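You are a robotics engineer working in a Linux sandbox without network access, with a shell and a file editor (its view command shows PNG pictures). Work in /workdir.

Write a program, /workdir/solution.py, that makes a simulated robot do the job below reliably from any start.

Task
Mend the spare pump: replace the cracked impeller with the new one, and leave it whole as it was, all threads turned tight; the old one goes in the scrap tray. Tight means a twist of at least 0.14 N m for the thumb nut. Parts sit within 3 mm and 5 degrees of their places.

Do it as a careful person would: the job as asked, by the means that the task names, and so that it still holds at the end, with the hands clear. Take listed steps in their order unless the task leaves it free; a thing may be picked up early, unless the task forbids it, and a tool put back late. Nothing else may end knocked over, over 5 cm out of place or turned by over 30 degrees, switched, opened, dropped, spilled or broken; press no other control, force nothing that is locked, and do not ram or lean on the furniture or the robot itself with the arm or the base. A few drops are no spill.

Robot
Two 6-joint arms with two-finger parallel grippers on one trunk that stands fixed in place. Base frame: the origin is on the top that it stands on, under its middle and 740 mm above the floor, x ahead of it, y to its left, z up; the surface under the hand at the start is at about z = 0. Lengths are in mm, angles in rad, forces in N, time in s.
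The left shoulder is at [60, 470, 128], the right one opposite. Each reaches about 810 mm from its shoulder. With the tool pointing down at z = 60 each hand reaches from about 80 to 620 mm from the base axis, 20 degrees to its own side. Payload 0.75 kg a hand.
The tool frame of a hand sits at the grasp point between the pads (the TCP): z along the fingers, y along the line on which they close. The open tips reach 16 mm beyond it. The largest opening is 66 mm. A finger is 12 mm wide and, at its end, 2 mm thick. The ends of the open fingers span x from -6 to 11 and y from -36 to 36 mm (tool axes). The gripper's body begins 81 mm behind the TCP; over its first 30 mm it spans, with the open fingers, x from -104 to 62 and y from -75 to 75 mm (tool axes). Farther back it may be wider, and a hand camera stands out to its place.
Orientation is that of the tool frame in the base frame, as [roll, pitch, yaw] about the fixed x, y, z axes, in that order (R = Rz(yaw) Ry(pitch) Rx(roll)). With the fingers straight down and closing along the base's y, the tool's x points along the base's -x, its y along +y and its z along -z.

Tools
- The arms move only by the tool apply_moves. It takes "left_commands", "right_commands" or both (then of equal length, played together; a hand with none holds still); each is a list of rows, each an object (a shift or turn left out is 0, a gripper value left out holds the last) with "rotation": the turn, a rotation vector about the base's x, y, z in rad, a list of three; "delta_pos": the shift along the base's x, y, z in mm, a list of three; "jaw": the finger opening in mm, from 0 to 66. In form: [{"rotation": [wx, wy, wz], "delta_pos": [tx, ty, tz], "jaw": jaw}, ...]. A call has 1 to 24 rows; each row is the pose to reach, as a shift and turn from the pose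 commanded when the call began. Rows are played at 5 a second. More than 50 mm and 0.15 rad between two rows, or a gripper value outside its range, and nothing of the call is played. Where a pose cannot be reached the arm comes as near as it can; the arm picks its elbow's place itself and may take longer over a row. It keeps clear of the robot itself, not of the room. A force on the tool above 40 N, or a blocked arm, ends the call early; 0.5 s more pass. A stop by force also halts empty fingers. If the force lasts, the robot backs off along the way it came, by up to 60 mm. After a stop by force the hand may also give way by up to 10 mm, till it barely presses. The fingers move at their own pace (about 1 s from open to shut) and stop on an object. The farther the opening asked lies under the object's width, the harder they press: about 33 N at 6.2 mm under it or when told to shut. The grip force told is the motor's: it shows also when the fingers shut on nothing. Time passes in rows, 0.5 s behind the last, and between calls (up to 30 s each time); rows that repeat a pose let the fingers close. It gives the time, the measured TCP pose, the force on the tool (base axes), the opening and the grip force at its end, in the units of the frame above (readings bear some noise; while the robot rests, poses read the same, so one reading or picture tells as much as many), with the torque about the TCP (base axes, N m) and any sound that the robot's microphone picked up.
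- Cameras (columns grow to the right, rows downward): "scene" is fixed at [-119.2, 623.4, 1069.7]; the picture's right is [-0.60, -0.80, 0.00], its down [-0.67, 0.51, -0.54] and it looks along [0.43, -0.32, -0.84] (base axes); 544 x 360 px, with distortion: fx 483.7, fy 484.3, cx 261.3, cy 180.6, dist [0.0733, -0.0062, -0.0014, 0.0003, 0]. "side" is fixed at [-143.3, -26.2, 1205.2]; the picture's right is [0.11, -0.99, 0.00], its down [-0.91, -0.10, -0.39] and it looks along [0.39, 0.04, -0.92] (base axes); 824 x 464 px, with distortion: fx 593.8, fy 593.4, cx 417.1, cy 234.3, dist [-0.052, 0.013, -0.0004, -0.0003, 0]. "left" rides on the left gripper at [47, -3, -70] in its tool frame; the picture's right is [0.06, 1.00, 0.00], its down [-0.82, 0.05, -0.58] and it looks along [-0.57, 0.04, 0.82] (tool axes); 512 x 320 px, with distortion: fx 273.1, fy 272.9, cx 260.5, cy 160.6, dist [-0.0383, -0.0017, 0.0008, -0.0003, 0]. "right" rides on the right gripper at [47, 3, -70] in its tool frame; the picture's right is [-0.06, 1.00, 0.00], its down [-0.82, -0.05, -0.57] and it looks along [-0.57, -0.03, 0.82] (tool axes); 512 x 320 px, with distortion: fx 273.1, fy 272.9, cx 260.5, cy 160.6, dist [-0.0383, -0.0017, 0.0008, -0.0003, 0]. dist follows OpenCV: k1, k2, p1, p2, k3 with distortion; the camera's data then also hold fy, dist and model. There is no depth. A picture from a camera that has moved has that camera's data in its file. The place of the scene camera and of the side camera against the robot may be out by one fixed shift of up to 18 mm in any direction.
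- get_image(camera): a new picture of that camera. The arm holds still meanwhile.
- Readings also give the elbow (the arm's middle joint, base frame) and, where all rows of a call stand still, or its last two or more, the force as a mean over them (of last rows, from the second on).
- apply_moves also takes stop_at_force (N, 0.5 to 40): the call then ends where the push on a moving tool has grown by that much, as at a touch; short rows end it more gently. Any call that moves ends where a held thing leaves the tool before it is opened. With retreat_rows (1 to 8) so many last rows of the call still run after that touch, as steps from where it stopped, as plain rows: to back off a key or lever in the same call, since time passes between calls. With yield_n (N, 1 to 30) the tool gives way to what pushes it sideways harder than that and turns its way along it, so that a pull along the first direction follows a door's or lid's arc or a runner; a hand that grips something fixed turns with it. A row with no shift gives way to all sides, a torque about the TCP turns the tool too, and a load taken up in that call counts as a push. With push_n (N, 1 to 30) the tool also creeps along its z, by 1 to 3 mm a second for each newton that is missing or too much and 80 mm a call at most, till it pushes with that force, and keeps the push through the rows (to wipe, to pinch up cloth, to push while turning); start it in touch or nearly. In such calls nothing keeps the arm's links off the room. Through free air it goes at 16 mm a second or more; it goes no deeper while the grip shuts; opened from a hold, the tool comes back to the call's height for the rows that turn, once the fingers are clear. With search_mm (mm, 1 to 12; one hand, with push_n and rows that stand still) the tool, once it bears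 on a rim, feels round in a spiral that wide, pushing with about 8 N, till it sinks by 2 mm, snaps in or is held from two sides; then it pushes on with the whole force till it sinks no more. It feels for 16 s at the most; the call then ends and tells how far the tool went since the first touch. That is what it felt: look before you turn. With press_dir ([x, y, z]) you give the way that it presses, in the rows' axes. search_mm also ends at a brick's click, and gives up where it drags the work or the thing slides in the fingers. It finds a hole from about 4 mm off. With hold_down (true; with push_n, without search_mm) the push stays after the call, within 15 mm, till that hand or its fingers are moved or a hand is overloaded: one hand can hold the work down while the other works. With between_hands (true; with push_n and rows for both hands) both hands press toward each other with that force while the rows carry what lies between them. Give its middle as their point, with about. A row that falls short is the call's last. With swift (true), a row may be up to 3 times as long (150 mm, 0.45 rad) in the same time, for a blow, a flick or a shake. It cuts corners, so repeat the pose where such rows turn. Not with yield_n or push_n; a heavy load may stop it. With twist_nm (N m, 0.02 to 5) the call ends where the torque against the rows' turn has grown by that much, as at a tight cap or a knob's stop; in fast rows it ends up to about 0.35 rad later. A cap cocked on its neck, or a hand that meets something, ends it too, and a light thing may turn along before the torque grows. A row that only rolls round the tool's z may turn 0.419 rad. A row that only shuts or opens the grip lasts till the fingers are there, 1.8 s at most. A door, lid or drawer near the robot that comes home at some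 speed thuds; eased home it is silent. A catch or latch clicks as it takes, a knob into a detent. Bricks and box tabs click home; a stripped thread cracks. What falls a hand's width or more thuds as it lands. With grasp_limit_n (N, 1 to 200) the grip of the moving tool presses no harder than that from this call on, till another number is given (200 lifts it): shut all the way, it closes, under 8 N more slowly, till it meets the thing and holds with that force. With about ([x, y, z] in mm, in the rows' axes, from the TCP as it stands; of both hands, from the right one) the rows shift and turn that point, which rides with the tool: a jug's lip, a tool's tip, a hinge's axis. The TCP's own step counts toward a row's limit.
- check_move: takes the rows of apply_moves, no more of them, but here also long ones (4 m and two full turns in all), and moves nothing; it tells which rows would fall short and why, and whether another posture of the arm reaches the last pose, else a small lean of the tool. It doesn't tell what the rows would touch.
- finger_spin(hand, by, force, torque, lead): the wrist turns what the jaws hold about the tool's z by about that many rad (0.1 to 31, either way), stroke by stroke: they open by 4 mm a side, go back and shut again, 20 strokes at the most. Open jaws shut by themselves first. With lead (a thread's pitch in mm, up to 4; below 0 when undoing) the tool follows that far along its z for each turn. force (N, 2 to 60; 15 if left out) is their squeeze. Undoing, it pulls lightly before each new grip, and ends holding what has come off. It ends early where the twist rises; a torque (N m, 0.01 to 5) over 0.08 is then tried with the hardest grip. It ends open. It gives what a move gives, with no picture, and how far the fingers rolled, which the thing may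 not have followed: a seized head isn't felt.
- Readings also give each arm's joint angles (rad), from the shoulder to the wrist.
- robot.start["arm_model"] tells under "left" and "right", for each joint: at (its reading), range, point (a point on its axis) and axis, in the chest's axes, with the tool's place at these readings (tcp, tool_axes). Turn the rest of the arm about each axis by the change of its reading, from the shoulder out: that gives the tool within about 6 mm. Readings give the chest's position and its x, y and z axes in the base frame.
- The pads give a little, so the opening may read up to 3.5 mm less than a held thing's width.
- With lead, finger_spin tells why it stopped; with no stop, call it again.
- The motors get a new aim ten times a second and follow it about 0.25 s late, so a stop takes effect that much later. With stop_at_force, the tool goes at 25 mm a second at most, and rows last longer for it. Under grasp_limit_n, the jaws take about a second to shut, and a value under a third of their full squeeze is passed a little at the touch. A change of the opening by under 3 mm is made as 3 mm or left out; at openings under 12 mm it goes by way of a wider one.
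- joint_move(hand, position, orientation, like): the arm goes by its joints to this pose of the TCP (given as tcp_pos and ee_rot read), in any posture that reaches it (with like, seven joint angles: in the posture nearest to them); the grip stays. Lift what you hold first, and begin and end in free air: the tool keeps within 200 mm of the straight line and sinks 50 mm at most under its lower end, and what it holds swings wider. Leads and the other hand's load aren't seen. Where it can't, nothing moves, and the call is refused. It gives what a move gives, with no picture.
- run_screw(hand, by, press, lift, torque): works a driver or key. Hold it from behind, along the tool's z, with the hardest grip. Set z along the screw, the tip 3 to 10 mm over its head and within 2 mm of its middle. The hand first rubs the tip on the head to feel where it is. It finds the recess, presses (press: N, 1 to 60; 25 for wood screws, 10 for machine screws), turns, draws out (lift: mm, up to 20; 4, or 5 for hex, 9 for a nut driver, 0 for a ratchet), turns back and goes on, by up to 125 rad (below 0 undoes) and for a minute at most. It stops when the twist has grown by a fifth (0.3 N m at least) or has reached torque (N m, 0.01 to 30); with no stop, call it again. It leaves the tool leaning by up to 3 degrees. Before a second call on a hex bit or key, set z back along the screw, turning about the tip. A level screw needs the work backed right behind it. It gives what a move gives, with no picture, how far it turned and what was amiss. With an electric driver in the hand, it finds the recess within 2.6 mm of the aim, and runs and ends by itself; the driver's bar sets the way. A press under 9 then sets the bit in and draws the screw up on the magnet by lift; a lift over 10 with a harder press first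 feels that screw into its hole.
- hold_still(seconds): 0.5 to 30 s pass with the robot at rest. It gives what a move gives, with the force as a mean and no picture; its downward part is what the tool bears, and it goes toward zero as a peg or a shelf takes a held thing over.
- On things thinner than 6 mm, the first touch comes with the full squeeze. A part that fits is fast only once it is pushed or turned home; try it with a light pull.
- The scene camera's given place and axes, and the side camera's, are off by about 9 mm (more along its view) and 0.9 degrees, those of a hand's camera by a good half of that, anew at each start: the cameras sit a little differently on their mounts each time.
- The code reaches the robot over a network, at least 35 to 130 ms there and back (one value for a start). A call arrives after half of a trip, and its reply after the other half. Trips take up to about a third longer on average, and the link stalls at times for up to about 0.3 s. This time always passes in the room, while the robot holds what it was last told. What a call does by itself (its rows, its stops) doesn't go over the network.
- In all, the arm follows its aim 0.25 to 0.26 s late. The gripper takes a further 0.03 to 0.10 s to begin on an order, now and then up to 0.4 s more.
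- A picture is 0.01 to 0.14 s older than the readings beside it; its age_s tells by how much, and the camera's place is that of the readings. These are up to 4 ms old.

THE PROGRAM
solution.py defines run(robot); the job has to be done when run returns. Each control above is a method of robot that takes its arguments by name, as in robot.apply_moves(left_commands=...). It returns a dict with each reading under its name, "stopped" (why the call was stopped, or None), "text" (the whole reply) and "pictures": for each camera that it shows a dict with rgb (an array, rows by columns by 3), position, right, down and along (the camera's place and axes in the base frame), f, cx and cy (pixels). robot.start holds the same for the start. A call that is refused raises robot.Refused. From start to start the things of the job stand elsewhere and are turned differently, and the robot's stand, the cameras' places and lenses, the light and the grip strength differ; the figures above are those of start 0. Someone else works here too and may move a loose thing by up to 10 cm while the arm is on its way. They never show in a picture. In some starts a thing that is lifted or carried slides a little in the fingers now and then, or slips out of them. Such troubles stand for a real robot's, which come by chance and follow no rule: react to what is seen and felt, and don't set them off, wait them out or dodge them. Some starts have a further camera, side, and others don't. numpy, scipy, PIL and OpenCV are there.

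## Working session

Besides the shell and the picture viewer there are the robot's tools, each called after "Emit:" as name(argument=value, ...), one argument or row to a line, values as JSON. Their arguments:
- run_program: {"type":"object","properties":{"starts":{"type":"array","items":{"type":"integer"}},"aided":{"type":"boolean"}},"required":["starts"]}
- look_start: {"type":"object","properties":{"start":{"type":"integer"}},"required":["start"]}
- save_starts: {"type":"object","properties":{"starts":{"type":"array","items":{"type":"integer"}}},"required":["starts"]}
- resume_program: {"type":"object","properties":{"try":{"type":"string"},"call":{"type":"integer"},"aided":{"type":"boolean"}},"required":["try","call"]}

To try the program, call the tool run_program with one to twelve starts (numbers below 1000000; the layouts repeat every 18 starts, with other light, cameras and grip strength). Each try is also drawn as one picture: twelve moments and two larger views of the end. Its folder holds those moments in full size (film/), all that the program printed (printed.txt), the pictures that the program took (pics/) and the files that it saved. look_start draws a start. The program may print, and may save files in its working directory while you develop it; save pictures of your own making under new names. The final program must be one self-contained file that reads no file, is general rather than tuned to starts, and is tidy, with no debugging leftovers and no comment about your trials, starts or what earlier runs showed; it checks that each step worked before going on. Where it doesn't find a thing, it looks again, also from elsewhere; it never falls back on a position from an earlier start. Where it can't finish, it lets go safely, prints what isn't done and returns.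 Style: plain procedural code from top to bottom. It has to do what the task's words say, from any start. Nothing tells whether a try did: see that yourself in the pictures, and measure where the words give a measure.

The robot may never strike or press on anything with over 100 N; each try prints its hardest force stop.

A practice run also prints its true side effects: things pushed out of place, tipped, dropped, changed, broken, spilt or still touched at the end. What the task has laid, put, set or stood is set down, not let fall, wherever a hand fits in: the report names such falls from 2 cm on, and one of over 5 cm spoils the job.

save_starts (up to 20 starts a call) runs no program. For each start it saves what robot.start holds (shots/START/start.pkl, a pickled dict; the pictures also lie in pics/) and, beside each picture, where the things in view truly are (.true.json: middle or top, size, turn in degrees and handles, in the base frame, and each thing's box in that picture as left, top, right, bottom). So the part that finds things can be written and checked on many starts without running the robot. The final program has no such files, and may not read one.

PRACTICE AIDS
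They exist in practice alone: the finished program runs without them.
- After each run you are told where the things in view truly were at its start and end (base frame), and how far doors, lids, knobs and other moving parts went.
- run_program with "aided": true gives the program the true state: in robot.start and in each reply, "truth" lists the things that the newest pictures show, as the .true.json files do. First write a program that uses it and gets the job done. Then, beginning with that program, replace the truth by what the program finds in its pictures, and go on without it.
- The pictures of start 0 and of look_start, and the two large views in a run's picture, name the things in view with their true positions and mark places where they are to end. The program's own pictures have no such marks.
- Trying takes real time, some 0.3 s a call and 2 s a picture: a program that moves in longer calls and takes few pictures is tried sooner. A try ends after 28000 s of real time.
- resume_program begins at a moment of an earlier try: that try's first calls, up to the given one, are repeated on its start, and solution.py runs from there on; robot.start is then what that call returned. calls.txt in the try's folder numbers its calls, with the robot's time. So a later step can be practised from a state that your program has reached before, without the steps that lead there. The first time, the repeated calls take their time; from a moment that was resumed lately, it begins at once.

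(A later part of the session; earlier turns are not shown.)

```bash
cd /workdir && cat src/60_table.py
```

```text
# ---------------------------------------------------------------- the table

TWISTS = np.linspace(-2.7, 2.7, 13)
CELL = 4.0
TABLE = np.stack(np.meshgrid(np.arange(-120, 640, CELL), np.arange(-400, 720, CELL), 0, indexing="ij"), -1)[:, :, 0]


def from_above(views, height=0.0):
    """Brightness, warmth and green of a level plane, as the median of the views (nan: not seen)."""
    points = (TABLE + [0, 0, height]).reshape(-1, 3)
    layers = []
    for view in views:
        uv = pixels(view, points)
        unseen = sample(view.blind, uv, 1) > 0.1
        unseen[~unseen] = hidden(points[~unseen], view.pose[:3, 3], placed(pump_shape(), S.pump) + view.held)
        layers.append(np.ma.array(sample(view.colour, uv), mask=np.tile(unseen[:, None], 3)))
    return np.ma.median(np.ma.stack(layers), 0).filled(np.nan).T.reshape((3,) + TABLE.shape[:2])


def survey(views):
    """Map the bare wood, and the tall things as posts (x, y, radius, height)."""
    bright, warm, green = from_above(views)
    typical = (warm > 0.45) & (green > 0)
    light, warmer = bright > np.median(bright[typical]) - 0.55, warm - np.median(warm[typical])
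    pale = light & (warmer < -0.32) & (TABLE[..., 0] > 150) & (norm(TABLE - S.pump[:3, 3], axis=2) > 85)
    blobs = ndimage.label(ndimage.binary_opening(pale, iterations=1))[0]
    pale = np.maximum.accumulate((blobs > 0) & (np.bincount(blobs.ravel())[blobs] > 300))
    wood = ndimage.median_filter(light & (warmer > -0.42) & (green > -0.05) & ~pale, 3)
    S.room = CELL * ndimage.distance_transform_edt(np.pad(wood, 1))[1:-1, 1:-1]
    # The leaflet stands on its front edge and leans back, away from the robot.
    foot = TABLE[pale & ~ndimage.binary_erosion(pale)][::2]
    S.posts = [(x + 0.5 * height - 20, y, 0, height) for x, y, _ in foot for height in (40, 110, 190, 270)]
    S.posts += [(0, 0, 46, 110), (0, 0, 18, 600), (*S.shoulder, 105, 40), (*S.shoulder, 65, 200)]


def posts(without=None):
    """Everything that stands on the table."""
    steps = np.linspace(-1, 1, 9)
    square = np.array([(x, y) for x in steps for y in steps if 1 in (abs(x), abs(y))])
    pump = [(0, 0, 58, DECK - 4), (0, 0, 26 if S.fitted else 5, 115)] + [(x, y, 10, PLATE - 4) for x, y in 66 * square]
    pump += [(*stud_pose(index)[:2, 3], 11 if "housing" in S.fitted else 3, 140) for index in range(3)]
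    if "housing" in S.fitted:
        pump += [(0, 0, 36, 118), (0, 0, 13, 152), (-53, 0, 15, 113)]
    loose = [(*pose[:2, 3], PARTS[name].radius, PARTS[name].height) for name, pose in S.places.items() if name != without]
    tray = [(*apply(S.tray, [x, y, 0])[:2], 8, 28) for x, y in square * [62, 47] if S.tray is not None]
    return np.array(S.posts + [(*apply(S.pump, [x, y, 0])[:2], r, h) for x, y, r, h in pump] + loose + tray)


def clearance(position, twist, around, slant=0.0):
    """How far the hand, pointing down or slanting, stays from the posts around it."""
    ahead, aside = ((around[:, :2] - position[:2]) @ turn([0, 0, outward(position) + twist])[:2, :2]).T
    least = 200.0
    for rise, back, front, half in HAND_BOXES:
        side = np.array([(x, z) for x in (back, front) for z in (rise, rise + 50)]) @ turn([0, 0, -slant])[:2, :2]
        out = np.array([np.maximum(side[:, 0].min() - ahead, ahead - side[:, 0].max()), np.abs(aside) - half])
        gaps = norm(np.maximum(out, 0), axis=0) + np.minimum(out.max(0), 0) - around[:, 2]
        least = np.min(gaps[around[:, 3] > position[2] + side[:, 1].min() - 4], initial=least)
    return least


def within_reach(pose):
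    """Whether the arm can work in a slanted pose without crowding its own shoulder."""
    return (norm(apply(pose, [0, 0, -150])[:2] - S.shoulder) > 210
            and all(joints_for(shift(z=rise) @ pose) is not None for rise in (-10, 60)))


def best_twist(position, twists, around, slant=0.0, back=0.0):
    """The twist with the most room for the hand at a position, or this far back from it, and on the way there.

    Returns the twist and that room.
    """
    rooms = []
    for twist in twists:
        pose = hand_at(position, twist) @ shift(back)
        way = np.linspace([*pose[:2, 3], 185], [*S.pump[:2, 3], 185], 5)
        room = min(25, clearance(pose[:3, 3], twist_of(pose), around, slant),
                   *[clearance(point, twist_of(pose), around) for point in way])
        rooms.append(room if not slant or within_reach(slanted(pose, slant)) else -99)
    best = np.argmax(rooms - 1.5 * np.abs(np.array(twists) - twist_of(hand())))
    return twists[best], rooms[best]


def free_spot(name, slant=0.0, elbow_room=0.0):
    """A pose of the hand for setting a part down on bare wood, near the pump and clear of everything.

    With elbow room, the place is to be about that far from the tall things.
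    """
    item, around = PARTS[name], posts(name)
    for margin, back, band in ((15, 0, 150), (12, -60, 170), (5, -70, 180)):
        spots = TABLE[::3, ::3][S.room[::3, ::3] > item.radius + margin]
        spots = spots[np.abs(norm(spots[:, :2] - S.shoulder, axis=1) - 360) < band]
        spots = spots[(spots[:, 0] > back) & (spots[:, 1] < 480)]
        spots = spots[np.array([level_at(spot) == 0 for spot in spots], bool)]
        apart = norm(spots[:, None, :2] - around[:, :2], axis=2) - around[:, 2]
        gaps = apart.min(1) - item.radius
        worth = np.minimum(gaps, 50 if name == "housing" else 42) - 0.2 * norm(spots - S.pump[:3, 3], axis=1)
        worth += np.minimum(apart[:, around[:, 3] > 70].min(1), elbow_room)
        for index in np.argsort(-worth):
            position = spots[index] + [0, 0, item.grip]
            if gaps[index] > margin:
                twist, room = best_twist(position, TWISTS, around, slant)
                if room > margin + 3:
                    return hand_at(position, twist)
    raise Failed(f"there is no free place for the {name}")


def patches(colour, inside, least):
    """Places where a colour (+1; other colours -1, not seen 0) fills an outline and ends there, the best first."""
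    rim = ndimage.binary_dilation(inside, iterations=5) & ~ndimage.binary_dilation(inside, iterations=2)
    score = sum(sign * cv2.filter2D(colour.astype(np.float32), -1, mask / mask.sum(), borderType=cv2.BORDER_CONSTANT)
                for sign, mask in ((0.5, inside), (-0.5, rim)))
    peaks = (score == ndimage.maximum_filter(score, 9)) & (score > least)
    return sorted(zip(score[peaks], map(tuple, TABLE[peaks])), reverse=True)


def tray_in(views):
    """The pose of the red tray, or None."""
    green = from_above(views, 22)[2]
    red = np.nan_to_num(np.clip((-0.07 - green) / 0.05, -1, 1))
    x, y = np.mgrid[-26:27, -26:27] * CELL
    found = []
    for yaw in np.arange(0, np.pi, np.pi / 18):
        inside = (np.abs(x * np.cos(yaw) + y * np.sin(yaw)) < 65) & (np.abs(y * np.cos(yaw) - x * np.sin(yaw)) < 50)
        found += [(score, place, yaw) for score, place in patches(red, inside, 0.65)]
    if not found:
        return None
    _, place, yaw = max(found)
    return shift(*place) @ spin(yaw)


def blue_patches(views):
    warm = from_above(views, 8)[1]
    disc = np.hypot(*np.mgrid[-12:13, -12:13] * CELL) < 24
    return [place for _, place in patches(np.nan_to_num(np.clip((-0.05 - warm) / 0.1, -1, 1)), disc, 0.55)]
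```

```bash
cd /workdir && cat src/70_steps.py | sed -n 1,400p
```

```text
# ---------------------------------------------------------------- handling a part

def travel(goal, jaw=None):
    """Go up over everything, across and down to a pose. The wrist turns only where it has room."""
    height = OVER_ALL + (PARTS[S.held].grip if S.held else TIP)
    start, now, twist = hand()[:3, 3], twist_of(hand()), twist_of(goal)

    def go_above(place, twist):
        go(leaned(hand_at([*place[:2], max(height, place[2])], np.clip(twist, -2.75, 2.75))))

    if norm(goal[:2, 3] - start[:2]) > 15 or abs(twist - now) > 0.4:
        if start[2] < height - 8:
            go_above(start, now)
        if abs(twist - now) > 0.4:
            if min(clearance(hand()[:3, 3], between, np.array(S.posts)) for between in np.linspace(now, twist, 30)) < 15:
                go_above(S.pump[:3, 3], now)
            if roll(now - twist):
                raise Failed("the hand met something as it turned")
        if goal[2, 3] < height - 8:
            go_above(goal[:3, 3], twist)
    go(goal, jaw=jaw)


def over(name, pose, twist, gap=6.0):
    """The hand over a standing part, with a gap between the part's top and the fingertips."""
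    return hand_at(pose[:3, 3] + [0, 0, PARTS[name].height + gap + TIP], twist)


def grasp(name):
    """Shut the fingers. Returns whether they hold something as wide as the part."""
    S.width = set_jaw(0)
    return abs(S.width - PARTS[name].width) < 2.5


def release(name):
    S.held = None
    set_jaw(PARTS[name].jaw)


def back_off(name):
    """Open the fingers and draw them up off a part."""
    S.held = None
    slacken()
    release(name)
    climb(PARTS[name].height - PARTS[name].grip + TIP + 16)


def close_on(name, pose, twist):
    """Come down round a standing part and grip it. Returns whether that worked."""
    line_up(over(name, pose, twist))
    if lower_to(pose[2, 3] + PARTS[name].grip) and grasp(name):
        S.held, S.grip = name, inv(hand()) @ pose
        S.grip[1, 3] = 0
        return True
    back_off(name)
    return False


def fit_grip(view):
    """Measure how the held part sits between the pads. Returns how well it shows there."""
    pads = shift(z=10)
    shape = placed(PARTS[S.held].shape, inv(pads) @ S.grip)
    best, shown = hand() @ pads, 0.4
    for slide in (0, 4, -4, 8):
        pose, share = fit_shape(view, shape, hand() @ pads @ shift(z=slide), [0.01, 0.04, 0.08, 2.0, 0.4, 1.5],
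                                reaches=(10, 6, 4, 3, 2))
        if share > shown + 0.1:
            best, shown = pose, share
    S.grip = inv(hand()) @ best @ inv(pads) @ S.grip
    return shown


def height_over(level):
    """How far the held part's underside is above a level."""
    return (hand() @ S.grip)[2, 3] - level


def feel_down(level):
    """Lower the held part in short steps till it bears on something. Returns how far above the level it then is."""
    free = np.clip(S.reply["left_force"][2], 2, 4)
    for _ in range(25):
        if climb(-np.clip(0.5 * height_over(level), 2.5, 5), 1.5) or S.reply["left_force"][2] > free + 4.5:
            break
        if height_over(level) < -12:
            break
    return height_over(level)


# ---------------------------------------------------------------- parts on the table

def tilt_of(pose):
    return np.arccos(np.clip(pose[2, 2], -1, 1))


def middle_of(name, pose):
    """The point of the table under a part."""
    return apply(pose, [0, 0, PARTS[name].middle if tilt_of(pose) > 0.5 else 0]) * [1, 1, 0]


def slide_on_table(view, shape, pose, reach, others):
    """The pose moved over the table to where the shape's outline meets the most contrast."""
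    moved, eye = slide_onto_edges(view, shape, pose, reach, others), view.pose[:3, 3]
    moved[:3, 3] = eye + (moved[:3, 3] - eye) * (pose[2, 3] - eye[2]) / (moved[2, 3] - eye[2])
    return moved


def showing(view, name, pose, share):
    """How well a part shows in a pose: the share of its edges that are seen, or nothing where its colours are wrong."""
    def colour(points):
        uv = pixels(view, points)
        seen = sample(view.blind, uv, 1) < 0.1
        return np.median(sample(view.colour, uv)[seen], 0) if seen.mean() > 0.25 else np.full(3, np.nan)

    item = PARTS[name]
    if "impeller" in name:
        blue = colour(apply(pose, rings([18], [3])))[1] < -0.05
        return share * (blue == (name == "new impeller"))
    if name == "housing":
        # Its three bosses look much alike, so the outlet has to be as pale as the top.
        outlet = colour(apply(pose, [(-x, y, 27) for x in (48, 52, 56) for y in (-3, 0, 3)]))
        return share * (not np.any(np.abs(outlet - colour(apply(pose, rings([28], [39])))) > [0.45, 0.2, 0.2]))
    # The small parts may have faint edges on the wood, but they are yellower than anything round them,
    # and their holes are dark.
    inside, outside = (colour(apply(pose, [0, 0, item.middle]) + rings([k * item.radius], [0])) for k in (0.55, 1.8))
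    eye = apply(inv(pose), view.pose[:3, 3])
    end, hole = (item.height - 1 + item.bored, item.bored) if eye[2] > 0 else (0, True)
    centre, face = (colour(apply(pose, rings([radius], [end]))) for radius in (1, 5.5))
    wrong = abs(eye[2]) > 0.35 * norm(eye) and (centre[0] < face[0] - 0.25) != hole
    return (share + 0.2 - 0.3 * wrong) * (inside[2] > max(outside[2] + 0.06, 0.13))


def fit_resting(view, name, poses, reach):
    """Fit a part that rests near one of these poses. Returns its pose and how well it shows."""
    item, others, trials = PARTS[name], placed(pump_shape(), S.pump), []
    for pose in poses:
        spot = shift(*middle_of(name, pose))
        shape = placed(item.lying if 0.5 < tilt_of(pose) < 2.5 else item.shape, inv(spot) @ pose)
        for start in (spot, slide_on_table(view, shape, spot, reach, others)):
            moved, share = fit_shape(view, shape, start, [0.005, 0.005, 0.3, 5, 5, 0.2], others)
            found = moved @ inv(spot) @ pose
            trials.append((found, showing(view, name, found, share)))
    return max(trials, key=lambda trial: trial[1])


def level_at(place):
    """The height of what lies under a place: the housing, the pump's deck or plate, the tray's floor or the table."""
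    x, y, _ = apply(inv(S.pump), place)
    if np.hypot(x, y) < 57:
        return NUT_SEAT if np.hypot(x, y) < 35 and "housing" in S.fitted else DECK
    return PLATE if max(abs(x), abs(y)) < 75 else 4 if in_tray(place) else 0


def ways_to_rest(name, place, turns):
    """The poses in which a part may rest at a place."""
    item, here = PARTS[name], shift(*place[:2], level_at(place))
    count = max(turns // item.symmetry, 1)
    poses = [here @ spin(2 * np.pi / item.symmetry * k / count) for k in range(count)]
    for tilt, height in item.tilts:
        lying = shift(z=height) @ frame(turn([0, tilt, 0])) @ shift(z=-item.middle)
        poses += [here @ spin(2 * np.pi * k / (turns // 2)) @ lying for k in range(turns // 2 if tilt < 3 else 1)]
    return poses


def gap_to_others(name, place):
    """How far a place is from the nearest of the other parts."""
    poses = {**S.places, **{other: S.pump @ pose for other, pose in S.fitted.items()}}
    return min(norm(middle_of(other, pose)[:2] - place[:2]) for other, pose in poses.items() if other != name)


def likely_places(view, name, near, radius):
    """Places round a point where a picture shows the outline of a part, the best first."""
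    spots = np.vstack([TABLE[::9, ::9].reshape(-1, 3), apply(S.pump, rings([24, 46], [0], 6))])
    found = []
    for spot in spots[norm(spots[:, :2] - near[:2], axis=1) < radius]:
        spot[2] = level_at(spot)
        if sample(view.blind, pixels(view, [spot]), 1) < 0.1:
            reach = 24 * view.focal[0] / norm(spot - view.pose[:3, 3])
            pose, share = fit_resting(view, name, ways_to_rest(name, spot, 6), reach)
            found.append((share, middle_of(name, pose)))
    places = []
    for share, place in sorted(found, key=lambda entry: -entry[0]):
        if share > 0.45 and min([gap_to_others(name, place), *[norm(place - other) for other in places]]) > 15:
            places.append(place)
    return places


def yellow_places(name):
    """Roughly where the fixed cameras show small yellow things that were not there at the start.

    They look twice, with the arm in two places. The places that no other part accounts for come first.
    """
    def yellow(view):
        return cv2.GaussianBlur(view.colour[..., 2], (0, 0), 1.2)

    gains = []
    for position in (S.pump[:3, 3] + [0, 0, 220], [-40, 220, 220]):
        travel(leaned(hand_at(position, 0)))
        for camera, before in fixed_views().items():
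            now = make_view(S.robot.get_image(camera=camera)["pictures"][camera])
            gain = yellow(now) - np.maximum(cv2.dilate(yellow(before), np.ones((5, 5))), wood_colour(before)[2])
            gains.append(sample(gain, pixels(now, TABLE + [0, 0, 8]), 0))
    gain = np.max(gains, 0)
    places = TABLE[(gain == ndimage.maximum_filter(gain, 17)) & (gain > 0.06)]
    return sorted(places, key=lambda place: -gap_to_others(name, place))


def look_over(name, place):
    """Look at a place from close above, with all of the part in view. Returns whether it is there, and notes its pose."""
    item, seen = PARTS[name], False
    for gap in [70, 25] if item.tilts else [67 + 0.4 * item.radius]:
        position = over(name, shift(*place[:2], level_at(place)), 0, gap)[:3, 3]
        for back in item.radius - 8 + np.array([0, 0.4, 0.8]) * (gap + 40):
            twist, room = best_twist(position, TWISTS, posts(name), back=back)
            if room > 12:
                break
        if room < 3 or norm(place[:2] - S.shoulder) > 680:
            break
        travel(leaned(hand_at(position, twist) @ shift(back)), 66 if gap > 50 else item.jaw)
        pose, share = fit_resting(look(), name, ways_to_rest(name, place, 24), 20)
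        place = middle_of(name, pose)
        seen = share > 0.6 and gap_to_others(name, place) > 15
        if not seen:
            break
        S.places[name] = pose
    return seen


def search(name, centre, height, radius):
    """Look for a part round a point, from several sides. Returns whether it was found."""
    for twist in (0.0, 2.1, -2.1):
        eye = viewpoint(centre, outward(centre) + twist, height)
        if 200 < norm(eye[:2, 3] - S.shoulder) < 640 and clearance(eye[:3, 3], twist, np.array(S.posts)) > 15:
            travel(leaned(eye), 66)
            if any(look_over(name, place) for place in likely_places(look(), name, centre, radius)[:2]):
                return True
    return False


def locate(name):
    """Find a part on the table: where it was last, where the fixed cameras hint at it, or anywhere round the pump."""
    S.correction, last = frame(), middle_of(name, S.places[name])
    if look_over(name, last):
        return
    if PARTS[name].tilts and any(search(name, place, 190, 70) for place in yellow_places(name)):
        return
    if not search(name, last, 215, 150) and not search(name, S.pump[:3, 3], 290, 330):
        raise Failed(f"the {name} was not found")


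def twists_for(name, pose):
    """The twists of the wrist with which a standing part may be gripped."""
    if PARTS[name].symmetry > 4:
        return TWISTS
    if name == "housing":
        low, high = sweep(name)
        twists = heading(inv(S.pump) @ pose) + outward(S.pump[:3, 3]) + np.linspace(low + 0.2, high - 0.2, 13)
    else:
        twists = heading(pose) + np.arange(4) * np.pi / 2
    return [twist for twist in wrap(twists - outward(pose[:3, 3])) if abs(twist) < 2.75]


def set_down(goal):
    """Bring the held part over a pose of the hand and lower it. Returns whether it came to bear there."""
    level = (goal @ S.grip)[2, 3]
    travel(shift(z=34) @ goal)
    go(shift(z=10) @ goal, 10)
    return feel_down(level) < 6


def way_to_shift(name):
    """How to grip a small part that has fallen over or stands too near to something.

    Returns the room for the hand, its twist, the slants for taking and for leaving the part, and the slant that is to
    have room where it is left. Swinging the slant turns the part toward upright; else it is only carried.
    """
    pose, around, ways = S.places[name], posts(name), []
    position = grip_point(name, pose)
    part = min(tilt_of(pose) / (SLANTS[0] - SLANTS[1]), 1)
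    for slant, other in (SLANTS, SLANTS[::-1]):
        if tilt_of(pose) > 0.5:
            along = np.arctan2(-slant * pose[1, 2], -slant * pose[0, 2]) - outward(position)
            twists = TWISTS if tilt_of(pose) > 2.5 else [np.clip(wrap(along), -2.75, 2.75)]
            twist, room = best_twist(position, twists, around, part * slant)
            ways.append((room + 60 * (room > 8), room, twist, part * slant, part * other, part * other))
            twist, room = best_twist(position, twists, around)
            ways.append((room + 30 * (room > 8), room, twist, 0, 0, slant))
        for share in (0.5, 1):
            twist, room = best_twist(position, np.linspace(-2.7, 2.7, 25), around, share * slant)
            ways.append((room - 4 * share, room, twist) + (share * slant,) * 3)
    return max(ways)[1:]


def grip_point(name, pose):
    """Where the TCP of an upright hand belongs for the pads to take a small part, however it rests."""
    place = middle_of(name, pose)
    return place + [0, 0, level_at(place) + 20.3]


def put_right(name):
    """Take a small part to a free place, and turn it toward upright on the way if there is room for that."""
    pose = S.places[name]
    room, twist, slant, other, room_for = way_to_shift(name)
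    if room < -15:
        raise Failed(f"there is no room to grip the {name}")
    travel(slanted(hand_at(grip_point(name, pose), twist), slant) @ shift(z=-35), PARTS[name].jaw + 5)
    seen, share = fit_resting(look(), name, [pose], 16)
    pose = seen if share > 0.5 else pose
    goal = slanted(hand_at(grip_point(name, pose), twist), slant)
    line_up(goal @ shift(z=-25), 10, 1.0)
    for left in (12, 5, 2):
        if move(goal @ shift(z=-left), 4, stop_at_force=10):
            break
    S.width = set_jaw(0)
    if S.width > 8:
        S.held, S.grip = name, inv(hand()) @ pose
        climb(4)
        move(hand() @ shift(z=-35), 10)
        spot = free_spot(name, room_for, 120)
        set_down(slanted(shift(z=20.3 - spot[2, 3]) @ spot, other))
        S.places[name] = hand() @ S.grip
    S.held = None
    slacken()
    release(name)
    move(hand() @ shift(0, 0, -35), 10)


def fetch(name):
    """Pick a part up from the table; after a miss, with the hand turned another way."""
    missed = []
    for _ in range(10):
        locate(name)
        pose = S.places[name]
        twists = twists_for(name, pose)
        twists = [twist for twist in twists if all(abs(twist - other) > 0.5 for other in missed[-3:])] or twists
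        twist, room = best_twist(apply(pose, [0, 0, PARTS[name].grip]), twists, posts(name))
        if PARTS[name].tilts and (tilt_of(pose) > 0.5 or room < 4):
            put_right(name)
            continue
        if room < -12:
            raise Failed(f"there is no room to grip the {name}")
        travel(over(name, pose, twist, 12), PARTS[name].jaw)
        pose, share = fit_resting(look(), name, [pose], 10)
        if share > 0.55 and close_on(name, pose, twist):
            del S.places[name]
            climb(25)
            return
        missed.append(twist)
    raise Failed(f"the {name} could not be picked up")


def park():
    """Set the held part down on a free place."""
    name, S.correction = S.held, frame()
    for _ in range(4):
        spot = free_spot(name)
        if set_down(shift(*spot[:2, 3]) @ spin(heading(spot @ S.grip)) @ inv(S.grip)):
            break
        S.posts.append((*spot[:2, 3], 20, 20))
    else:
        raise Failed(f"the {name} could not be set down")
    pose = hand() @ S.grip
    S.places[name] = shift(*pose[:2, 3]) @ spin(heading(pose))
    back_off(name)
    pose, share = fit_resting(look(), name, [S.places[name]], 12)
    if share > 0.55:
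        S.places[name] = pose


def in_tray(place):
    return S.tray is not None and np.all(np.abs(apply(inv(S.tray), place)[:2]) < [50, 35])


def find_tray():
    """Find the tray anew, from over its last place and then from over the pump."""
    S.correction, views = frame(), []
    for centre in [S.pump[:3, 3]] if S.tray is None else [(S.tray[:3, 3] + S.pump[:3, 3]) / 2, S.pump[:3, 3]]:
        for twist in (twist_of(hand()), 2.4, 0.8, -0.8, -2.4):
            position = centre + [0, 0, 250]
            if clearance(position, twist, np.array(S.posts)) > 15:
                travel(leaned(hand_at(position, np.clip(twist, -2.7, 2.7))))
                views.append(look())
                tray = tray_in(views)
                if tray is not None:
                    S.tray = tray
                    return
    raise Failed("the scrap tray was not found")


def scrap():
    """Set the held impeller down in the tray, and see where it lies."""
    name = S.held
    find_tray()
    toward = apply(inv(S.tray), [*S.shoulder, 0])
    place = apply(S.tray, [*np.clip(toward[:2] / 20, [-20, -6], [20, 6]), 4 + PARTS[name].grip])
    goal = leaned(hand_at(place, best_twist(place, TWISTS, posts())[0]))
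    travel(leaned(shift(z=45) @ goal))
    go(leaned(shift(z=18) @ goal), 10)
    if feel_down(4) > 14:
```

```bash
cd /workdir && cat src/70_steps.py | sed -n 400,780p
```

```text
    if feel_down(4) > 14:
        raise Failed("the old impeller met something over the tray")
    pose = hand() @ S.grip
    S.places[name] = shift(*pose[:2, 3], 4) @ spin(heading(pose))
    slacken()
    release(name)
    go(leaned(shift(z=60) @ goal), 10)
    pose, share = fit_resting(look(), name, ways_to_rest(name, pose[:3, 3], 24), 15)
    if share > 0.5:
        S.places[name] = pose
    find_tray()


# ---------------------------------------------------------------- parts on the pump

def seat_of(name):
    return S.pump @ S.seats[name]


def sweep(name):
    """The widest range of twists through which the hand can turn as it holds a part on its seat."""
    twists = np.linspace(-2.7, 2.7, 55)
    position = apply(seat_of(name), [0, 0, PARTS[name].grip])
    runs = ndimage.label([clearance(position, twist, np.array(S.posts)) > 12 for twist in twists])[0]
    if not runs.any():
        raise Failed(f"there is no room to turn the {name}")
    free = twists[runs == 1 + np.bincount(runs)[1:].argmax()]
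    return free[0], free[-1]


def on_seat(name):
    """Look at a part's place on the pump. Returns how far over its seat it sits, or None if it is not there."""
    item, view, others = PARTS[name], sight_pump(), placed(pump_shape(name), S.pump)
    # Upright first; a part that is only just on may sit askew.
    for tilt, aside, highest, reach in ((0.005, 0.2, item.rest + 5, 6), (0.1, 1.0, item.entry + 3, 14)):
        trials = [fit_shape(view, item.shape, seat_of(name) @ shift(z=rise), [tilt, tilt, 0.1, aside, aside, 4], others,
                            np.geomspace(reach, 2, reach // 4 + 3)) for rise in np.arange(0, highest, 3)]
        pose, share = max(trials, key=lambda trial: trial[1])
        if showing(view, name, pose, share) > 0.55:
            rise = pose[2, 3] - seat_of(name)[2, 3]
            S.fitted[name] = shift(z=rise) @ S.seats[name]
            return rise
    S.fitted.pop(name, None)
    return None


def grip_on_pump(name, twist):
    """Grip a part that sits on the pump."""
    S.correction, pose = S.at_pump, S.pump @ S.fitted[name]
    for _ in range(3):
        travel(over(name, pose, twist, 10), PARTS[name].jaw)
        sight_pump()
        if close_on(name, pose, twist):
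            return
    raise Failed(f"the {name} could not be gripped")


def comes_off():
    """Pull the held nut straight up, lightly. Returns whether it followed."""
    slacken()
    start = hand()[2, 3]
    stopped = climb(14, 1.5, stop_at_force=15)
    return not stopped and hand()[2, 3] - start > 4.5 and S.reply["left_force"][2] > -10


def stroke(name, twist, **options):
    """Turn a gripped nut along its thread to this twist of the wrist. Returns why it was stopped, or None."""
    before, S.held = twist_of(hand()), None
    height = hand()[2, 3] + PITCH * (twist - before) / (2 * np.pi)
    stopped = roll(before - twist, hand_at([*seat_of(name)[:2, 3], height], 0), **options)
    rise = S.fitted[name][2, 3] - NUT_SEAT + PITCH * (twist_of(hand()) - before) / (2 * np.pi)
    S.fitted[name] = shift(z=np.clip(rise, 0, THREAD)) @ S.seats[name]
    return stopped


def regrip(name, twist):
    """Let go of a nut, turn the wrist back and grip it anew."""
    release(name)
    goal = hand_at(apply(S.pump @ S.fitted[name], [0, 0, PARTS[name].grip]), 0)
    if not roll(twist_of(hand()) - twist, goal):
        S.sag = np.clip((S.sag + S.aim - S.joints) / 2, -0.025, 0.025)
        error = hand()[:3, 3] - goal[:3, 3]
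        if norm(error[:2]) < 3.5 and abs(error[2]) < 4.5 and grasp(name):
            return
    back_off(name)
    grip_on_pump(name, twist)


def unscrew(name):
    """Turn a nut off its stud."""
    low, high = sweep(name)
    grip_on_pump(name, low)
    for _ in range(int(14 * 2 * np.pi / (high - low))):
        stroke(name, high)
        if S.fitted[name][2, 3] > NUT_SEAT + THREAD - 0.3:
            S.held, S.grip = name, inv(hand_down([0, 0, hand()[2, 3] - (S.pump @ S.fitted[name])[2, 3]], 0))
            if comes_off():
                del S.fitted[name]
                climb(25)
                return fit_grip(look())
            slacken()
        regrip(name, low)
    raise Failed(f"the {name} does not come off")


def note_shaft():
    """Take the turn of the square shaft from the vanes of the old impeller."""
    name, S.correction = "old impeller", S.at_pump
    for twist in (twist_of(hand()), 0.9, 0):
        travel(over(name, seat_of(name), twist, 20))
        view = sight_pump()
        pose, share = max((fit_shape(view, PARTS[name].shape, seat_of(name) @ spin(yaw), [0.005, 0.005, 0.3, 0.5, 0.5, 0.5])
                           for yaw in np.arange(6) * np.pi / 12), key=lambda trial: trial[1])
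        if share > 0.5:
            seat = S.seats[name] @ spin(heading(inv(seat_of(name)) @ pose))
            S.seats[name] = S.seats["new impeller"] = S.fitted[name] = seat
            return
    raise Failed("the old impeller does not show on the shaft")


def shaft_twist(name):
    """The twist with which to work on the pump's axis; on an impeller the fingers come down over two vanes."""
    twists = twists_for(name, seat_of(name)) if "impeller" in name else [0.9]
    return min(twists, key=lambda twist: abs(twist - 0.9))


def pull_off(name):
    """Lift the housing off its studs, or pull the cap or the impeller off the shaft."""
    item = PARTS[name]
    if name == "old impeller":
        note_shaft()
    grip_on_pump(name, shaft_twist(name))
    for _ in range(8):
        rise = height_over(seat_of(name)[2, 3])
        if rise > item.entry + 6:
            del S.fitted[name]
            return fit_grip(look())
        climb(max(item.entry + 12 - rise, 15), 3, stop_at_force=20 if name == "housing" else 38)
    raise Failed(f"the {name} does not come off")


def over_seat(name, twist, height):
    """The pose of the hand, nearest to this twist, in which the held part is so high over its seat."""
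    symmetry = PARTS[name].symmetry
    poses = [seat_of(name) @ spin(2 * np.pi * k / symmetry) @ shift(z=height) @ inv(S.grip) for k in range(symmetry)]
    return min(poses, key=lambda pose: abs(twist_of(pose) - twist))


def wiggle():
    """Circle and twist the held part a little under a light push, so that it slips off an edge it has caught on."""
    rows = []
    for part in np.arange(1, 25) / 24:
        size, angle = min(1, 4 * part, 6 * (1 - part)), 2 * np.pi * part
        rows.append({"delta_pos": [3.5 * size * np.cos(3 * angle), 3.5 * size * np.sin(3 * angle), 0],
                     "rotation": [0, 0, 0.04 * size * np.sin(2 * angle)]})
    command(rows, push_n=3)


def sink(name):
    """Lower the held part onto its seat. Returns how far it stays over the place where a light push should leave it."""
    level = seat_of(name)[2, 3] + PARTS[name].rest
    if feel_down(level) > 0.8:
        fit_grip(look())
    return height_over(level)


def insert(name, twist, search=False):
    """Bring the held part onto its studs or shaft, as far as a light push takes it."""
    item, seat, S.correction = PARTS[name], seat_of(name)[:3, 3], S.at_pump
    for _ in range(4):
        travel(over_seat(name, twist, item.entry + 14))
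        for _ in range(2):
            if fit_grip(look() if name == "housing" else sight_pump()) < 0.55:
                raise Failed(f"the {name} does not show upright between the fingers")
            line_up(over_seat(name, twist, item.entry + 7), item.grip, 0.4)
        gap = sink(name)
        for _ in range(3 if name == "housing" else 1):
            if search or gap > 0.8:
                wiggle() if name == "housing" else command([{}] * 4, push_n=min(item.push, 15), search_mm=4)
                gap = sink(name)
        if gap < 1.8 and norm((hand() @ S.grip)[:2, 3] - seat[:2]) < 4 + 0.1 * item.radius:
            S.fitted[name] = shift(z=max(gap + item.rest, 0)) @ S.seats[name]
            return
        climb(item.entry + 14 - height_over(seat[2]), 4, stop_at_force=25)
    raise Failed(f"the {name} does not go on")


def press(force):
    """Push the held part down in short steps, giving way sideways, till it bears this force."""
    for _ in range(40):
        x, y, z = S.reply["left_force"]
        if z > force or move(shift(0.15 * x, 0.15 * y, -np.clip((force - z) / 4, 1, 4)) @ hand(), 2):
            return


def push_on(name):
    """Put the impeller, the cap or the housing on the pump. Returns whether it shows to be home."""
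    item, again = PARTS[name], name in S.fitted
    if again and S.fitted[name][2, 3] < item.seat[2, 3] + item.rest:
        grip_on_pump(name, shaft_twist(name))
    else:
        pull_off(name) if again else fetch(name)
        insert(name, shaft_twist(name))
    press(item.push * (1.3 if again else 1))
    S.fitted[name] = S.seats[name]
    back_off(name)
    rise = on_seat(name)
    if rise is None:
        find_again(name)
    return rise is not None and rise < 1.5


def start_thread(name):
    """Put a nut on its stud and turn it till it no longer lifts off."""
    (low, high), rise = sweep(name), THREAD
    if name in S.fitted:
        rise = min(S.fitted[name][2, 3] - NUT_SEAT, THREAD)
        grip_on_pump(name, high)
        feel_down(NUT_SEAT + rise)
    else:
        fetch(name)
        insert(name, high - 0.06)
    for _ in range(4):
        roll(twist_of(hand()) - low, twist_nm=0.15)
        if not comes_off():
            S.fitted[name] = shift(z=max(rise - PITCH * (high - low) / (2 * np.pi), 0)) @ S.seats[name]
            return back_off(name)
        del S.fitted[name]
        rise = THREAD
        insert(name, high - 0.06, search=True)
    raise Failed(f"the {name} does not take the thread")


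def twist_felt():
    return S.reply["left_ft_torque"][2]


def turn_left(name):
    """How far a nut is reckoned to have to turn till it is less than a turn over its seat."""
    return (S.fitted[name][2, 3] - NUT_SEAT - 0.6) * 2 * np.pi / PITCH


def run_down(name):
    """Spin a nut down in whole strokes, till it is near its seat or the twist rises."""
    low, high = sweep(name)
    grip_on_pump(name, high)
    while not stroke(name, max(low, high - turn_left(name)), twist_nm=0.22):
        S.idle.append(twist_felt())
        if turn_left(name) < 0.5:
            break
        regrip(name, high)
    back_off(name)


def tighten(name):
    """Turn a nut in short steps. Returns whether the twist, less the wrist's own friction, came well over the mark."""
    low, high = sweep(name)
    grip_on_pump(name, high)
    idle, felt, strained = max(np.median(S.idle or [0]), 0), [0, 0, 0], 0
    while twist_of(hand()) > low + 0.25 and np.mean(felt[-3:]) < TIGHT and strained < 16 and S.opening > S.width - 1.2:
        stroke(name, twist_of(hand()) - (0.2 if felt[-1] < 0.06 else 0.06 if felt[-1] < 0.16 else 0.02))
        felt.append(twist_felt() - idle)
        strained += felt[-1] > 0.12
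    back_off(name)
    return np.mean(felt[-3:]) >= TIGHT or (strained == 16 and np.mean(felt[-8:]) > 0.165)


def screw_on(name):
    """Put a nut on its stud, run it down and turn it tight. Returns whether it shows to be home."""
    start_thread(name)
    for _ in range(8):
        if turn_left(name) > 2:
            run_down(name)
        if tighten(name):
            break
    else:
        raise Failed(f"the {name} does not turn tight")
    rise = on_seat(name)
    if rise is None or rise > 2:
        raise Failed(f"the {name} is tight but not down on the housing")
    return True


# ---------------------------------------------------------------- the job

def find_again(name):
    """See where a part that has left the fingers came to rest: on its seat or on the table."""
    lost = hand() @ S.grip
    S.fitted.pop(name, None)
    back_off(name)
    if norm(lost[:2, 3] - seat_of(name)[:2, 3]) > 15 or on_seat(name) is None:
        S.places[name] = shift(*lost[:2, 3])
        locate(name)


def take_off(name):
    """Take a part off the pump and set it down. Returns whether it is where it belongs."""
    if name in S.fitted:
        unscrew(name) if name in NUTS else pull_off(name)
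        scrap() if name == "old impeller" else park()
    elif name == "old impeller" and not in_tray(S.places[name][:3, 3]):
        fetch(name)
        scrap()
    return name != "old impeller" or in_tray(S.places[name][:3, 3])


def let_go():
    """Get the hand empty and clear: set down what it carries, open it on what is fitted, or find what it has lost."""
    if S.held and has_slipped():
        find_again(S.held)
    elif S.held and S.held not in S.fitted:
        climb(20, stop_at_force=25)
        park()
    else:
        back_off(S.held or NUTS[0])


def see_through(step, name):
    """Do a step till it has worked, beginning afresh where the part slips or anything else goes wrong."""
    setbacks = 0
    for attempt in range(10):
        try:
            if attempt:
                let_go()
            if step(name):
                return
        except Failed as trouble:
            setbacks += not isinstance(trouble, Slipped)
            if setbacks == 3:
                raise
    raise Failed(f"the {name} does not end up where it belongs")


def look_round():
    """Find the pump, the tray and the new impeller, and keep a place free for the housing."""
    views = find_pump(S.robot.start)
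    survey(views)
    S.tray = tray_in(views)
    if S.tray is None:
        find_tray()
    blue = blue_patches(views)
    S.places["new impeller"] = shift(*blue[0]) if blue else S.pump
    if not blue:
        locate("new impeller")
    S.places["housing"] = shift(*free_spot("housing")[:2, 3])


def withdraw():
    """Take the hand up and back to where it started."""
    S.correction = frame()
    travel(leaned(hand_at(S.pump[:3, 3] + [0, 0, 300], 0)))
    go(leaned(hand_at(S.robot.start["left_tcp_pos"], 0)))


def run(robot):
    steps = [(take_off, name, f"take the {name} off") for name in (*NUTS, "housing", "cap")]
    steps += [(take_off, "old impeller", "put the old impeller in the scrap tray")]
    steps += [(push_on, name, f"put the {name} on") for name in ("new impeller", "cap", "housing")]
    steps += [(screw_on, name, f"turn the {name} tight") for name in NUTS]
    try:
        begin(robot)
        look_round()
        while steps:
            see_through(*steps[0][:2])
            steps.pop(0)
        print("Done: the new impeller is in, the pump is closed and tight, and the old impeller is in the tray.")
        withdraw()
    except (Failed, robot.Refused) as trouble:
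        print(f"Stopped: {trouble}. Not done: {'; '.join(text for _, _, text in steps) or 'withdraw the hand'}.")
        try:
            let_go()
            climb(40, stop_at_force=20)
        except (Failed, robot.Refused) as trouble:
            print(f"The hand could not get clear: {trouble}.")
```

```bash
cd /workdir && cat src/10_head.py src/40_arm.py
```

```text
"""Replace the pump's impeller with the left hand, guided by its camera.

Lengths are in mm and angles in rad. Poses are 4x4 matrices in the base frame.
The frame of each part has its origin on the part's axis, at its underside.
"""
from types import SimpleNamespace

import cv2
import numpy as np
from numpy.linalg import inv, norm
from scipy import ndimage
from scipy.optimize import least_squares
from scipy.spatial.transform import Rotation

# The pump, in its own frame: origin on the table under the shaft, outlet toward -x.
PLATE = 17.0
DECK = 83.0
STUD_ANGLES = np.radians([0.0, 115.0, -115.0])
STUD_CIRCLE = 48.0
STUD_TOP = 132.5
NUT_SEAT = 123.7
OVER_ALL = 168.0
PITCH = 0.8
THREAD = 4.9
TIGHT = 0.21

# The hand.
DOWN = np.diag([-1.0, 1.0, -1.0])
TIP = 16.0
JOINTS = [0, 1, 3, 4, 5, 6]
SHAKE = np.array([8.0, 0.0, 0.0, 8.0, 0.0, 25.0]) / 1000
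SAG = np.array([0.0, -5.0, -7.0, 0.0, 0.0, 0.0]) / 1000
# Boxes round the fingers, camera, rail and bracket: height over the TCP, back, front, half width.
HAND_BOXES = [(-TIP, -11, 6, 24), (0, -16, 13, 33), (15, -21, 20, 40), (30, -26, 26, 47), (54, -63, 0, 18),
              (66, -24, 24, 76), (81, -35, 108, 24), (140, -35, 35, 35)]

# How far the fingers may slant at the table with the camera, or with the bracket, on the low side.
SLANTS = (0.78, -0.63)

S = SimpleNamespace()


class Failed(Exception):
    """A step did not work and cannot be put right."""


class Slipped(Failed):
    """The held part has left the fingers."""


# ---------------------------------------------------------------- geometry

def frame(rotation=np.eye(3), origin=(0, 0, 0)):
    pose = np.eye(4)
    pose[:3, :3] = rotation
    pose[:3, 3] = origin
    return pose


def shift(x=0.0, y=0.0, z=0.0):
    return frame(origin=(x, y, z))


def turn(vector):
    return Rotation.from_rotvec(vector).as_matrix()


def spin(angle):
    return frame(turn([0, 0, angle]))


def rotvec(matrix):
    return Rotation.from_matrix(matrix[:3, :3]).as_rotvec()


def nudge(six):
    return frame(turn(six[:3]), six[3:])


def apply(pose, points):
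    return np.asarray(points, float) @ pose[:3, :3].T + pose[:3, 3]


def heading(pose):
    return np.arctan2(pose[1, 0], pose[0, 0])


def wrap(angle, period=2 * np.pi):
    return (angle + period / 2) % period - period / 2


def hand_down(position, yaw):
    """The tool pointing straight down, its camera looking toward the direction yaw."""
    return frame(turn([0, 0, yaw]) @ DOWN, position)


def hand_yaw(pose):
    return np.arctan2(-pose[0, 1], pose[1, 1])


# ---------------------------------------------------------------- the arm

def arm(joints):
    """The tool's pose at these joint angles, and its Jacobian (turn first, then shift)."""
    pose, axes, points = shift(*S.chest), [], []
    for angle, index in zip(joints, JOINTS):
        axis = np.array(S.model["axis"][index]) / norm(S.model["axis"][index])
        point = np.array(S.model["point"][index])
        axes.append(pose[:3, :3] @ axis)
        points.append(apply(pose, point))
        rotation = turn(axis * (angle - S.model["at"][index]))
        pose = pose @ frame(rotation, point - rotation @ point)
    pose = pose @ frame(turn(rotvec(np.array(S.model["tool_axes"]).T)), S.model["tcp"])
    return pose, np.vstack([np.transpose(axes), np.cross(axes, pose[:3, 3] - np.array(points)).T])


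def difference(goal, pose):
    return np.r_[rotvec(goal[:3, :3] @ pose[:3, :3].T), goal[:3, 3] - pose[:3, 3]]


def true_pose(joints):
    """Where the tool really is at these joint readings."""
    return S.correction @ arm(joints + S.offsets)[0]


def hand():
    return true_pose(S.joints)


def outward(point):
    """The direction from the shoulder to a point: the hand's yaw with the wrist in mid range."""
    return np.arctan2(point[1] - S.shoulder[1], point[0] - S.shoulder[0])


def hand_at(position, twist):
    """The tool pointing down, with the wrist turned by the twist from mid range."""
    return hand_down(position, outward(position) + twist)


def slanted(pose, slant):
    """An upright pose of the hand, swung about its pads so that the fingers slant away from the camera."""
    pads = shift(2.5, 0, 10)
    return pose @ shift(z=10) @ frame(turn([0, -slant, 0])) @ inv(pads) if slant else pose


def twist_of(pose):
    return wrap(hand_yaw(pose) - outward(pose[:3, 3]))


def joints_for(goal, near=None):
    """The joint readings that put the tool at the goal, or None where it is out of reach."""
    goal = inv(S.correction) @ goal
    if near is None:
        near = np.array([-outward(goal[:3, 3]), 0.1, 1.7, 0, 1.35, twist_of(goal)])
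    joints = near + S.offsets
    for _ in range(25):
        pose, jacobian = arm(joints)
        error = difference(goal, pose)
        if norm(error * [200, 200, 200, 1, 1, 1]) < 0.01:
            joints = joints - S.offsets
            joints[5] = wrap(joints[5])
            return joints if np.all(joints > S.limits[:, 0]) and np.all(joints < S.limits[:, 1]) else None
        step = np.linalg.solve(jacobian, error)
        joints = joints + step * min(1, 0.4 / np.abs(step).max())
    return None


def joints_at(goal):
    joints = joints_for(goal)
    if joints is None:
        raise Failed("a pose is out of the arm's reach")
    return joints


def leaned(goal):
    """The pose with the fingers leaning outward by as little as brings it well into reach."""
    out = outward(goal[:3, 3])
    for angle in np.arange(0, 0.85, 0.04):
        pose = frame(turn([angle * np.sin(out), -angle * np.cos(out), 0]) @ goal[:3, :3], goal[:3, 3])
        joints = joints_for(pose)
        if joints is not None and joints[2] > 0.5:
            return pose
    raise Failed("a pose is out of the arm's reach")


def read(reply):
    """Take in the readings of a reply."""
    S.reply = reply
    S.joints = np.array(reply["left_joint angles"])[JOINTS]
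    S.opening = reply["left_opening"]
    return reply


def has_slipped():
    return S.opening < S.width - 4


def command(rows, aim=None, **options):
    """Play rows that leave the left arm's motors with this aim. Returns why they were stopped, or None."""
    reply = read(S.robot.apply_moves(left_commands=rows, **options))
    stopped = reply["stopped"] or ("out of reach" if "out of reach" in reply["text"] else None)
    if stopped or "push_n" in options:
        S.aim = S.joints
    elif aim is not None:
        S.aim = aim
    if S.held and has_slipped():
        raise Slipped(f"the {S.held} slipped out of the fingers")
    return stopped


def play(path, jaw=None, **options):
    """Move through a list of joint angles: the motors' aim changes by as much as the readings are to."""
    aims = [S.aim]
    for aim in np.array(path) + S.aim - S.joints:
        step, change = difference(arm(aim)[0], arm(aims[-1])[0]), np.abs(aim - aims[-1])
        rows = change[5] / 0.4 if change[:5].max() < 1e-6 else max(norm(step[:3]) / 0.14, norm(step[3:]) / 45)
        aims += list(np.linspace(aims[-1], aim, int(rows) + 2)[1:])
    for first in range(1, len(aims), 20):
        steps = [difference(arm(aim)[0], arm(S.aim)[0]) for aim in aims[first:first + 20]]
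        rows = [{"rotation": step[:3].tolist(), "delta_pos": step[3:].tolist()} for step in steps]
        if jaw is not None:
            rows[0]["jaw"] = jaw
        stopped = command(rows, aims[first + len(rows) - 1], **options)
        if stopped:
            return stopped
    return None


def move(goal, step=30.0, jaw=None, **options):
    """Move the tool in a straight line. Returns why it was stopped, or None."""
    start, end = hand(), joints_at(goal)
    count = int(max(norm(goal[:3, 3] - start[:3, 3]) / step, np.abs(end - S.joints).max() / 0.08)) + 1
    path = []
    for part in np.arange(1, count + 1) / count:
        joints = S.joints + part * (end - S.joints)
        pose = true_pose(joints)
        pose[:3, 3] = start[:3, 3] + part * (goal[:3, 3] - start[:3, 3])
        on_line = joints_for(pose, joints)
        path.append(joints if on_line is None else on_line)
    return play(path, jaw, **options)


def go(goal, step=30.0, jaw=None):
    """Move through free air to within a few millimetres of a pose."""
    for _ in range(3):
        if move(goal, step, jaw):
            raise Failed("the arm met something on its way")
        error = difference(goal, hand())
        if norm(error[3:]) < 8 and norm(error[:3]) < 0.04:
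            return
    if norm(error[3:]) > 25:
        raise Failed("the arm does not get where it is sent")


def line_up(goal, depth=TIP, within=0.6):
    """Bring the point this deep along the fingers over its goal.

    Each try ends with the same short way down, so the joints' friction always pulls the same way
    and the arm trails its aim by a known amount.
    """
    target = joints_at(goal)
    away = joint_step(9) + SHAKE
    for attempt in range(9):
        aim = S.joints + (target - S.joints) * (1 if attempt < 2 else 0.7)
        if play([aim + away * part for part in (1, 1, 0.6, 0.3, 0.1, 0)]):
            raise Failed("the arm met something on its way")
        error = difference(goal @ shift(z=depth), hand() @ shift(z=depth))
        if norm(error[3:5]) < within + 0.08 * attempt and abs(error[5]) < 2.5 and norm(error[:3]) < 0.012:
            break
    S.sag, S.aim = SAG, S.joints + SAG - away / 2


def joint_step(rise):
    """The change of the joints that raises the tool by so much."""
    return np.linalg.solve(arm(S.joints + S.offsets)[1], [0, 0, 0, 0, 0, rise])


def climb(rise, step=10.0, **options):
    """Move straight up, or down if the rise is negative."""
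    goal = shift(z=rise) @ hand()
    return move(leaned(goal) if joints_for(goal) is None else goal, step, **options)


def lower_to(height):
    """Creep down to a height of the tool. Returns whether it got there without a touch."""
    for _ in range(6):
        left = hand()[2, 3] - height
        if left < 0.7:
            return True
        if climb(-max(left - 1.5, 0.7 * left, 1.0), 4, stop_at_force=10):
            break
    return hand()[2, 3] - height < 2


def roll(angle, rest=None, **options):
    """Turn the wrist clockwise from above. Given a pose, the other joints are first aimed to come to rest there."""
    wrist = np.eye(6)[5]
    start = S.joints if rest is None else S.joints + (joints_at(rest) + S.sag - S.aim) * (1 - wrist)
    return play([start, start - angle * wrist], **options)


def slacken():
    """Take the push off: aim the motors so that the hand would rest where it is."""
    play([2 * S.joints + S.sag - S.aim])


def set_jaw(opening):
    command([{"jaw": opening}] * 3)
    return S.opening


def held_shape():
    return placed(PARTS[S.held].shape, hand() @ S.grip) if S.held else []


def look():
    """A picture from the hand camera, with its calibrated pose and the fingers blanked out."""
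    view = make_view(S.robot.get_image(camera="left")["pictures"]["left"])
    view.joints, view.opening, view.held = S.joints, S.opening, held_shape()
    return aim_view(view) if S.mount is not None else view


def aim_view(view):
    view.pose = true_pose(view.joints) @ S.mount
    fingers = np.zeros(view.blind.shape, np.uint8)
    for side in (-1, 1):
        corners = project(view, apply(inv(S.mount), finger_corners(view.opening, side)))
        outer = corners[1] + 20 * (corners[0] - corners[1])
        inner = corners[3] + 20 * (corners[4] - corners[3])
        cv2.fillPoly(fingers, [np.round([outer, *corners[1:4], inner]).astype(np.int32)], 1)
    view.fingers = fingers
    view.blind = np.maximum(view.blind, cv2.dilate(fingers, np.ones((7, 7), np.uint8)))
    return view
```

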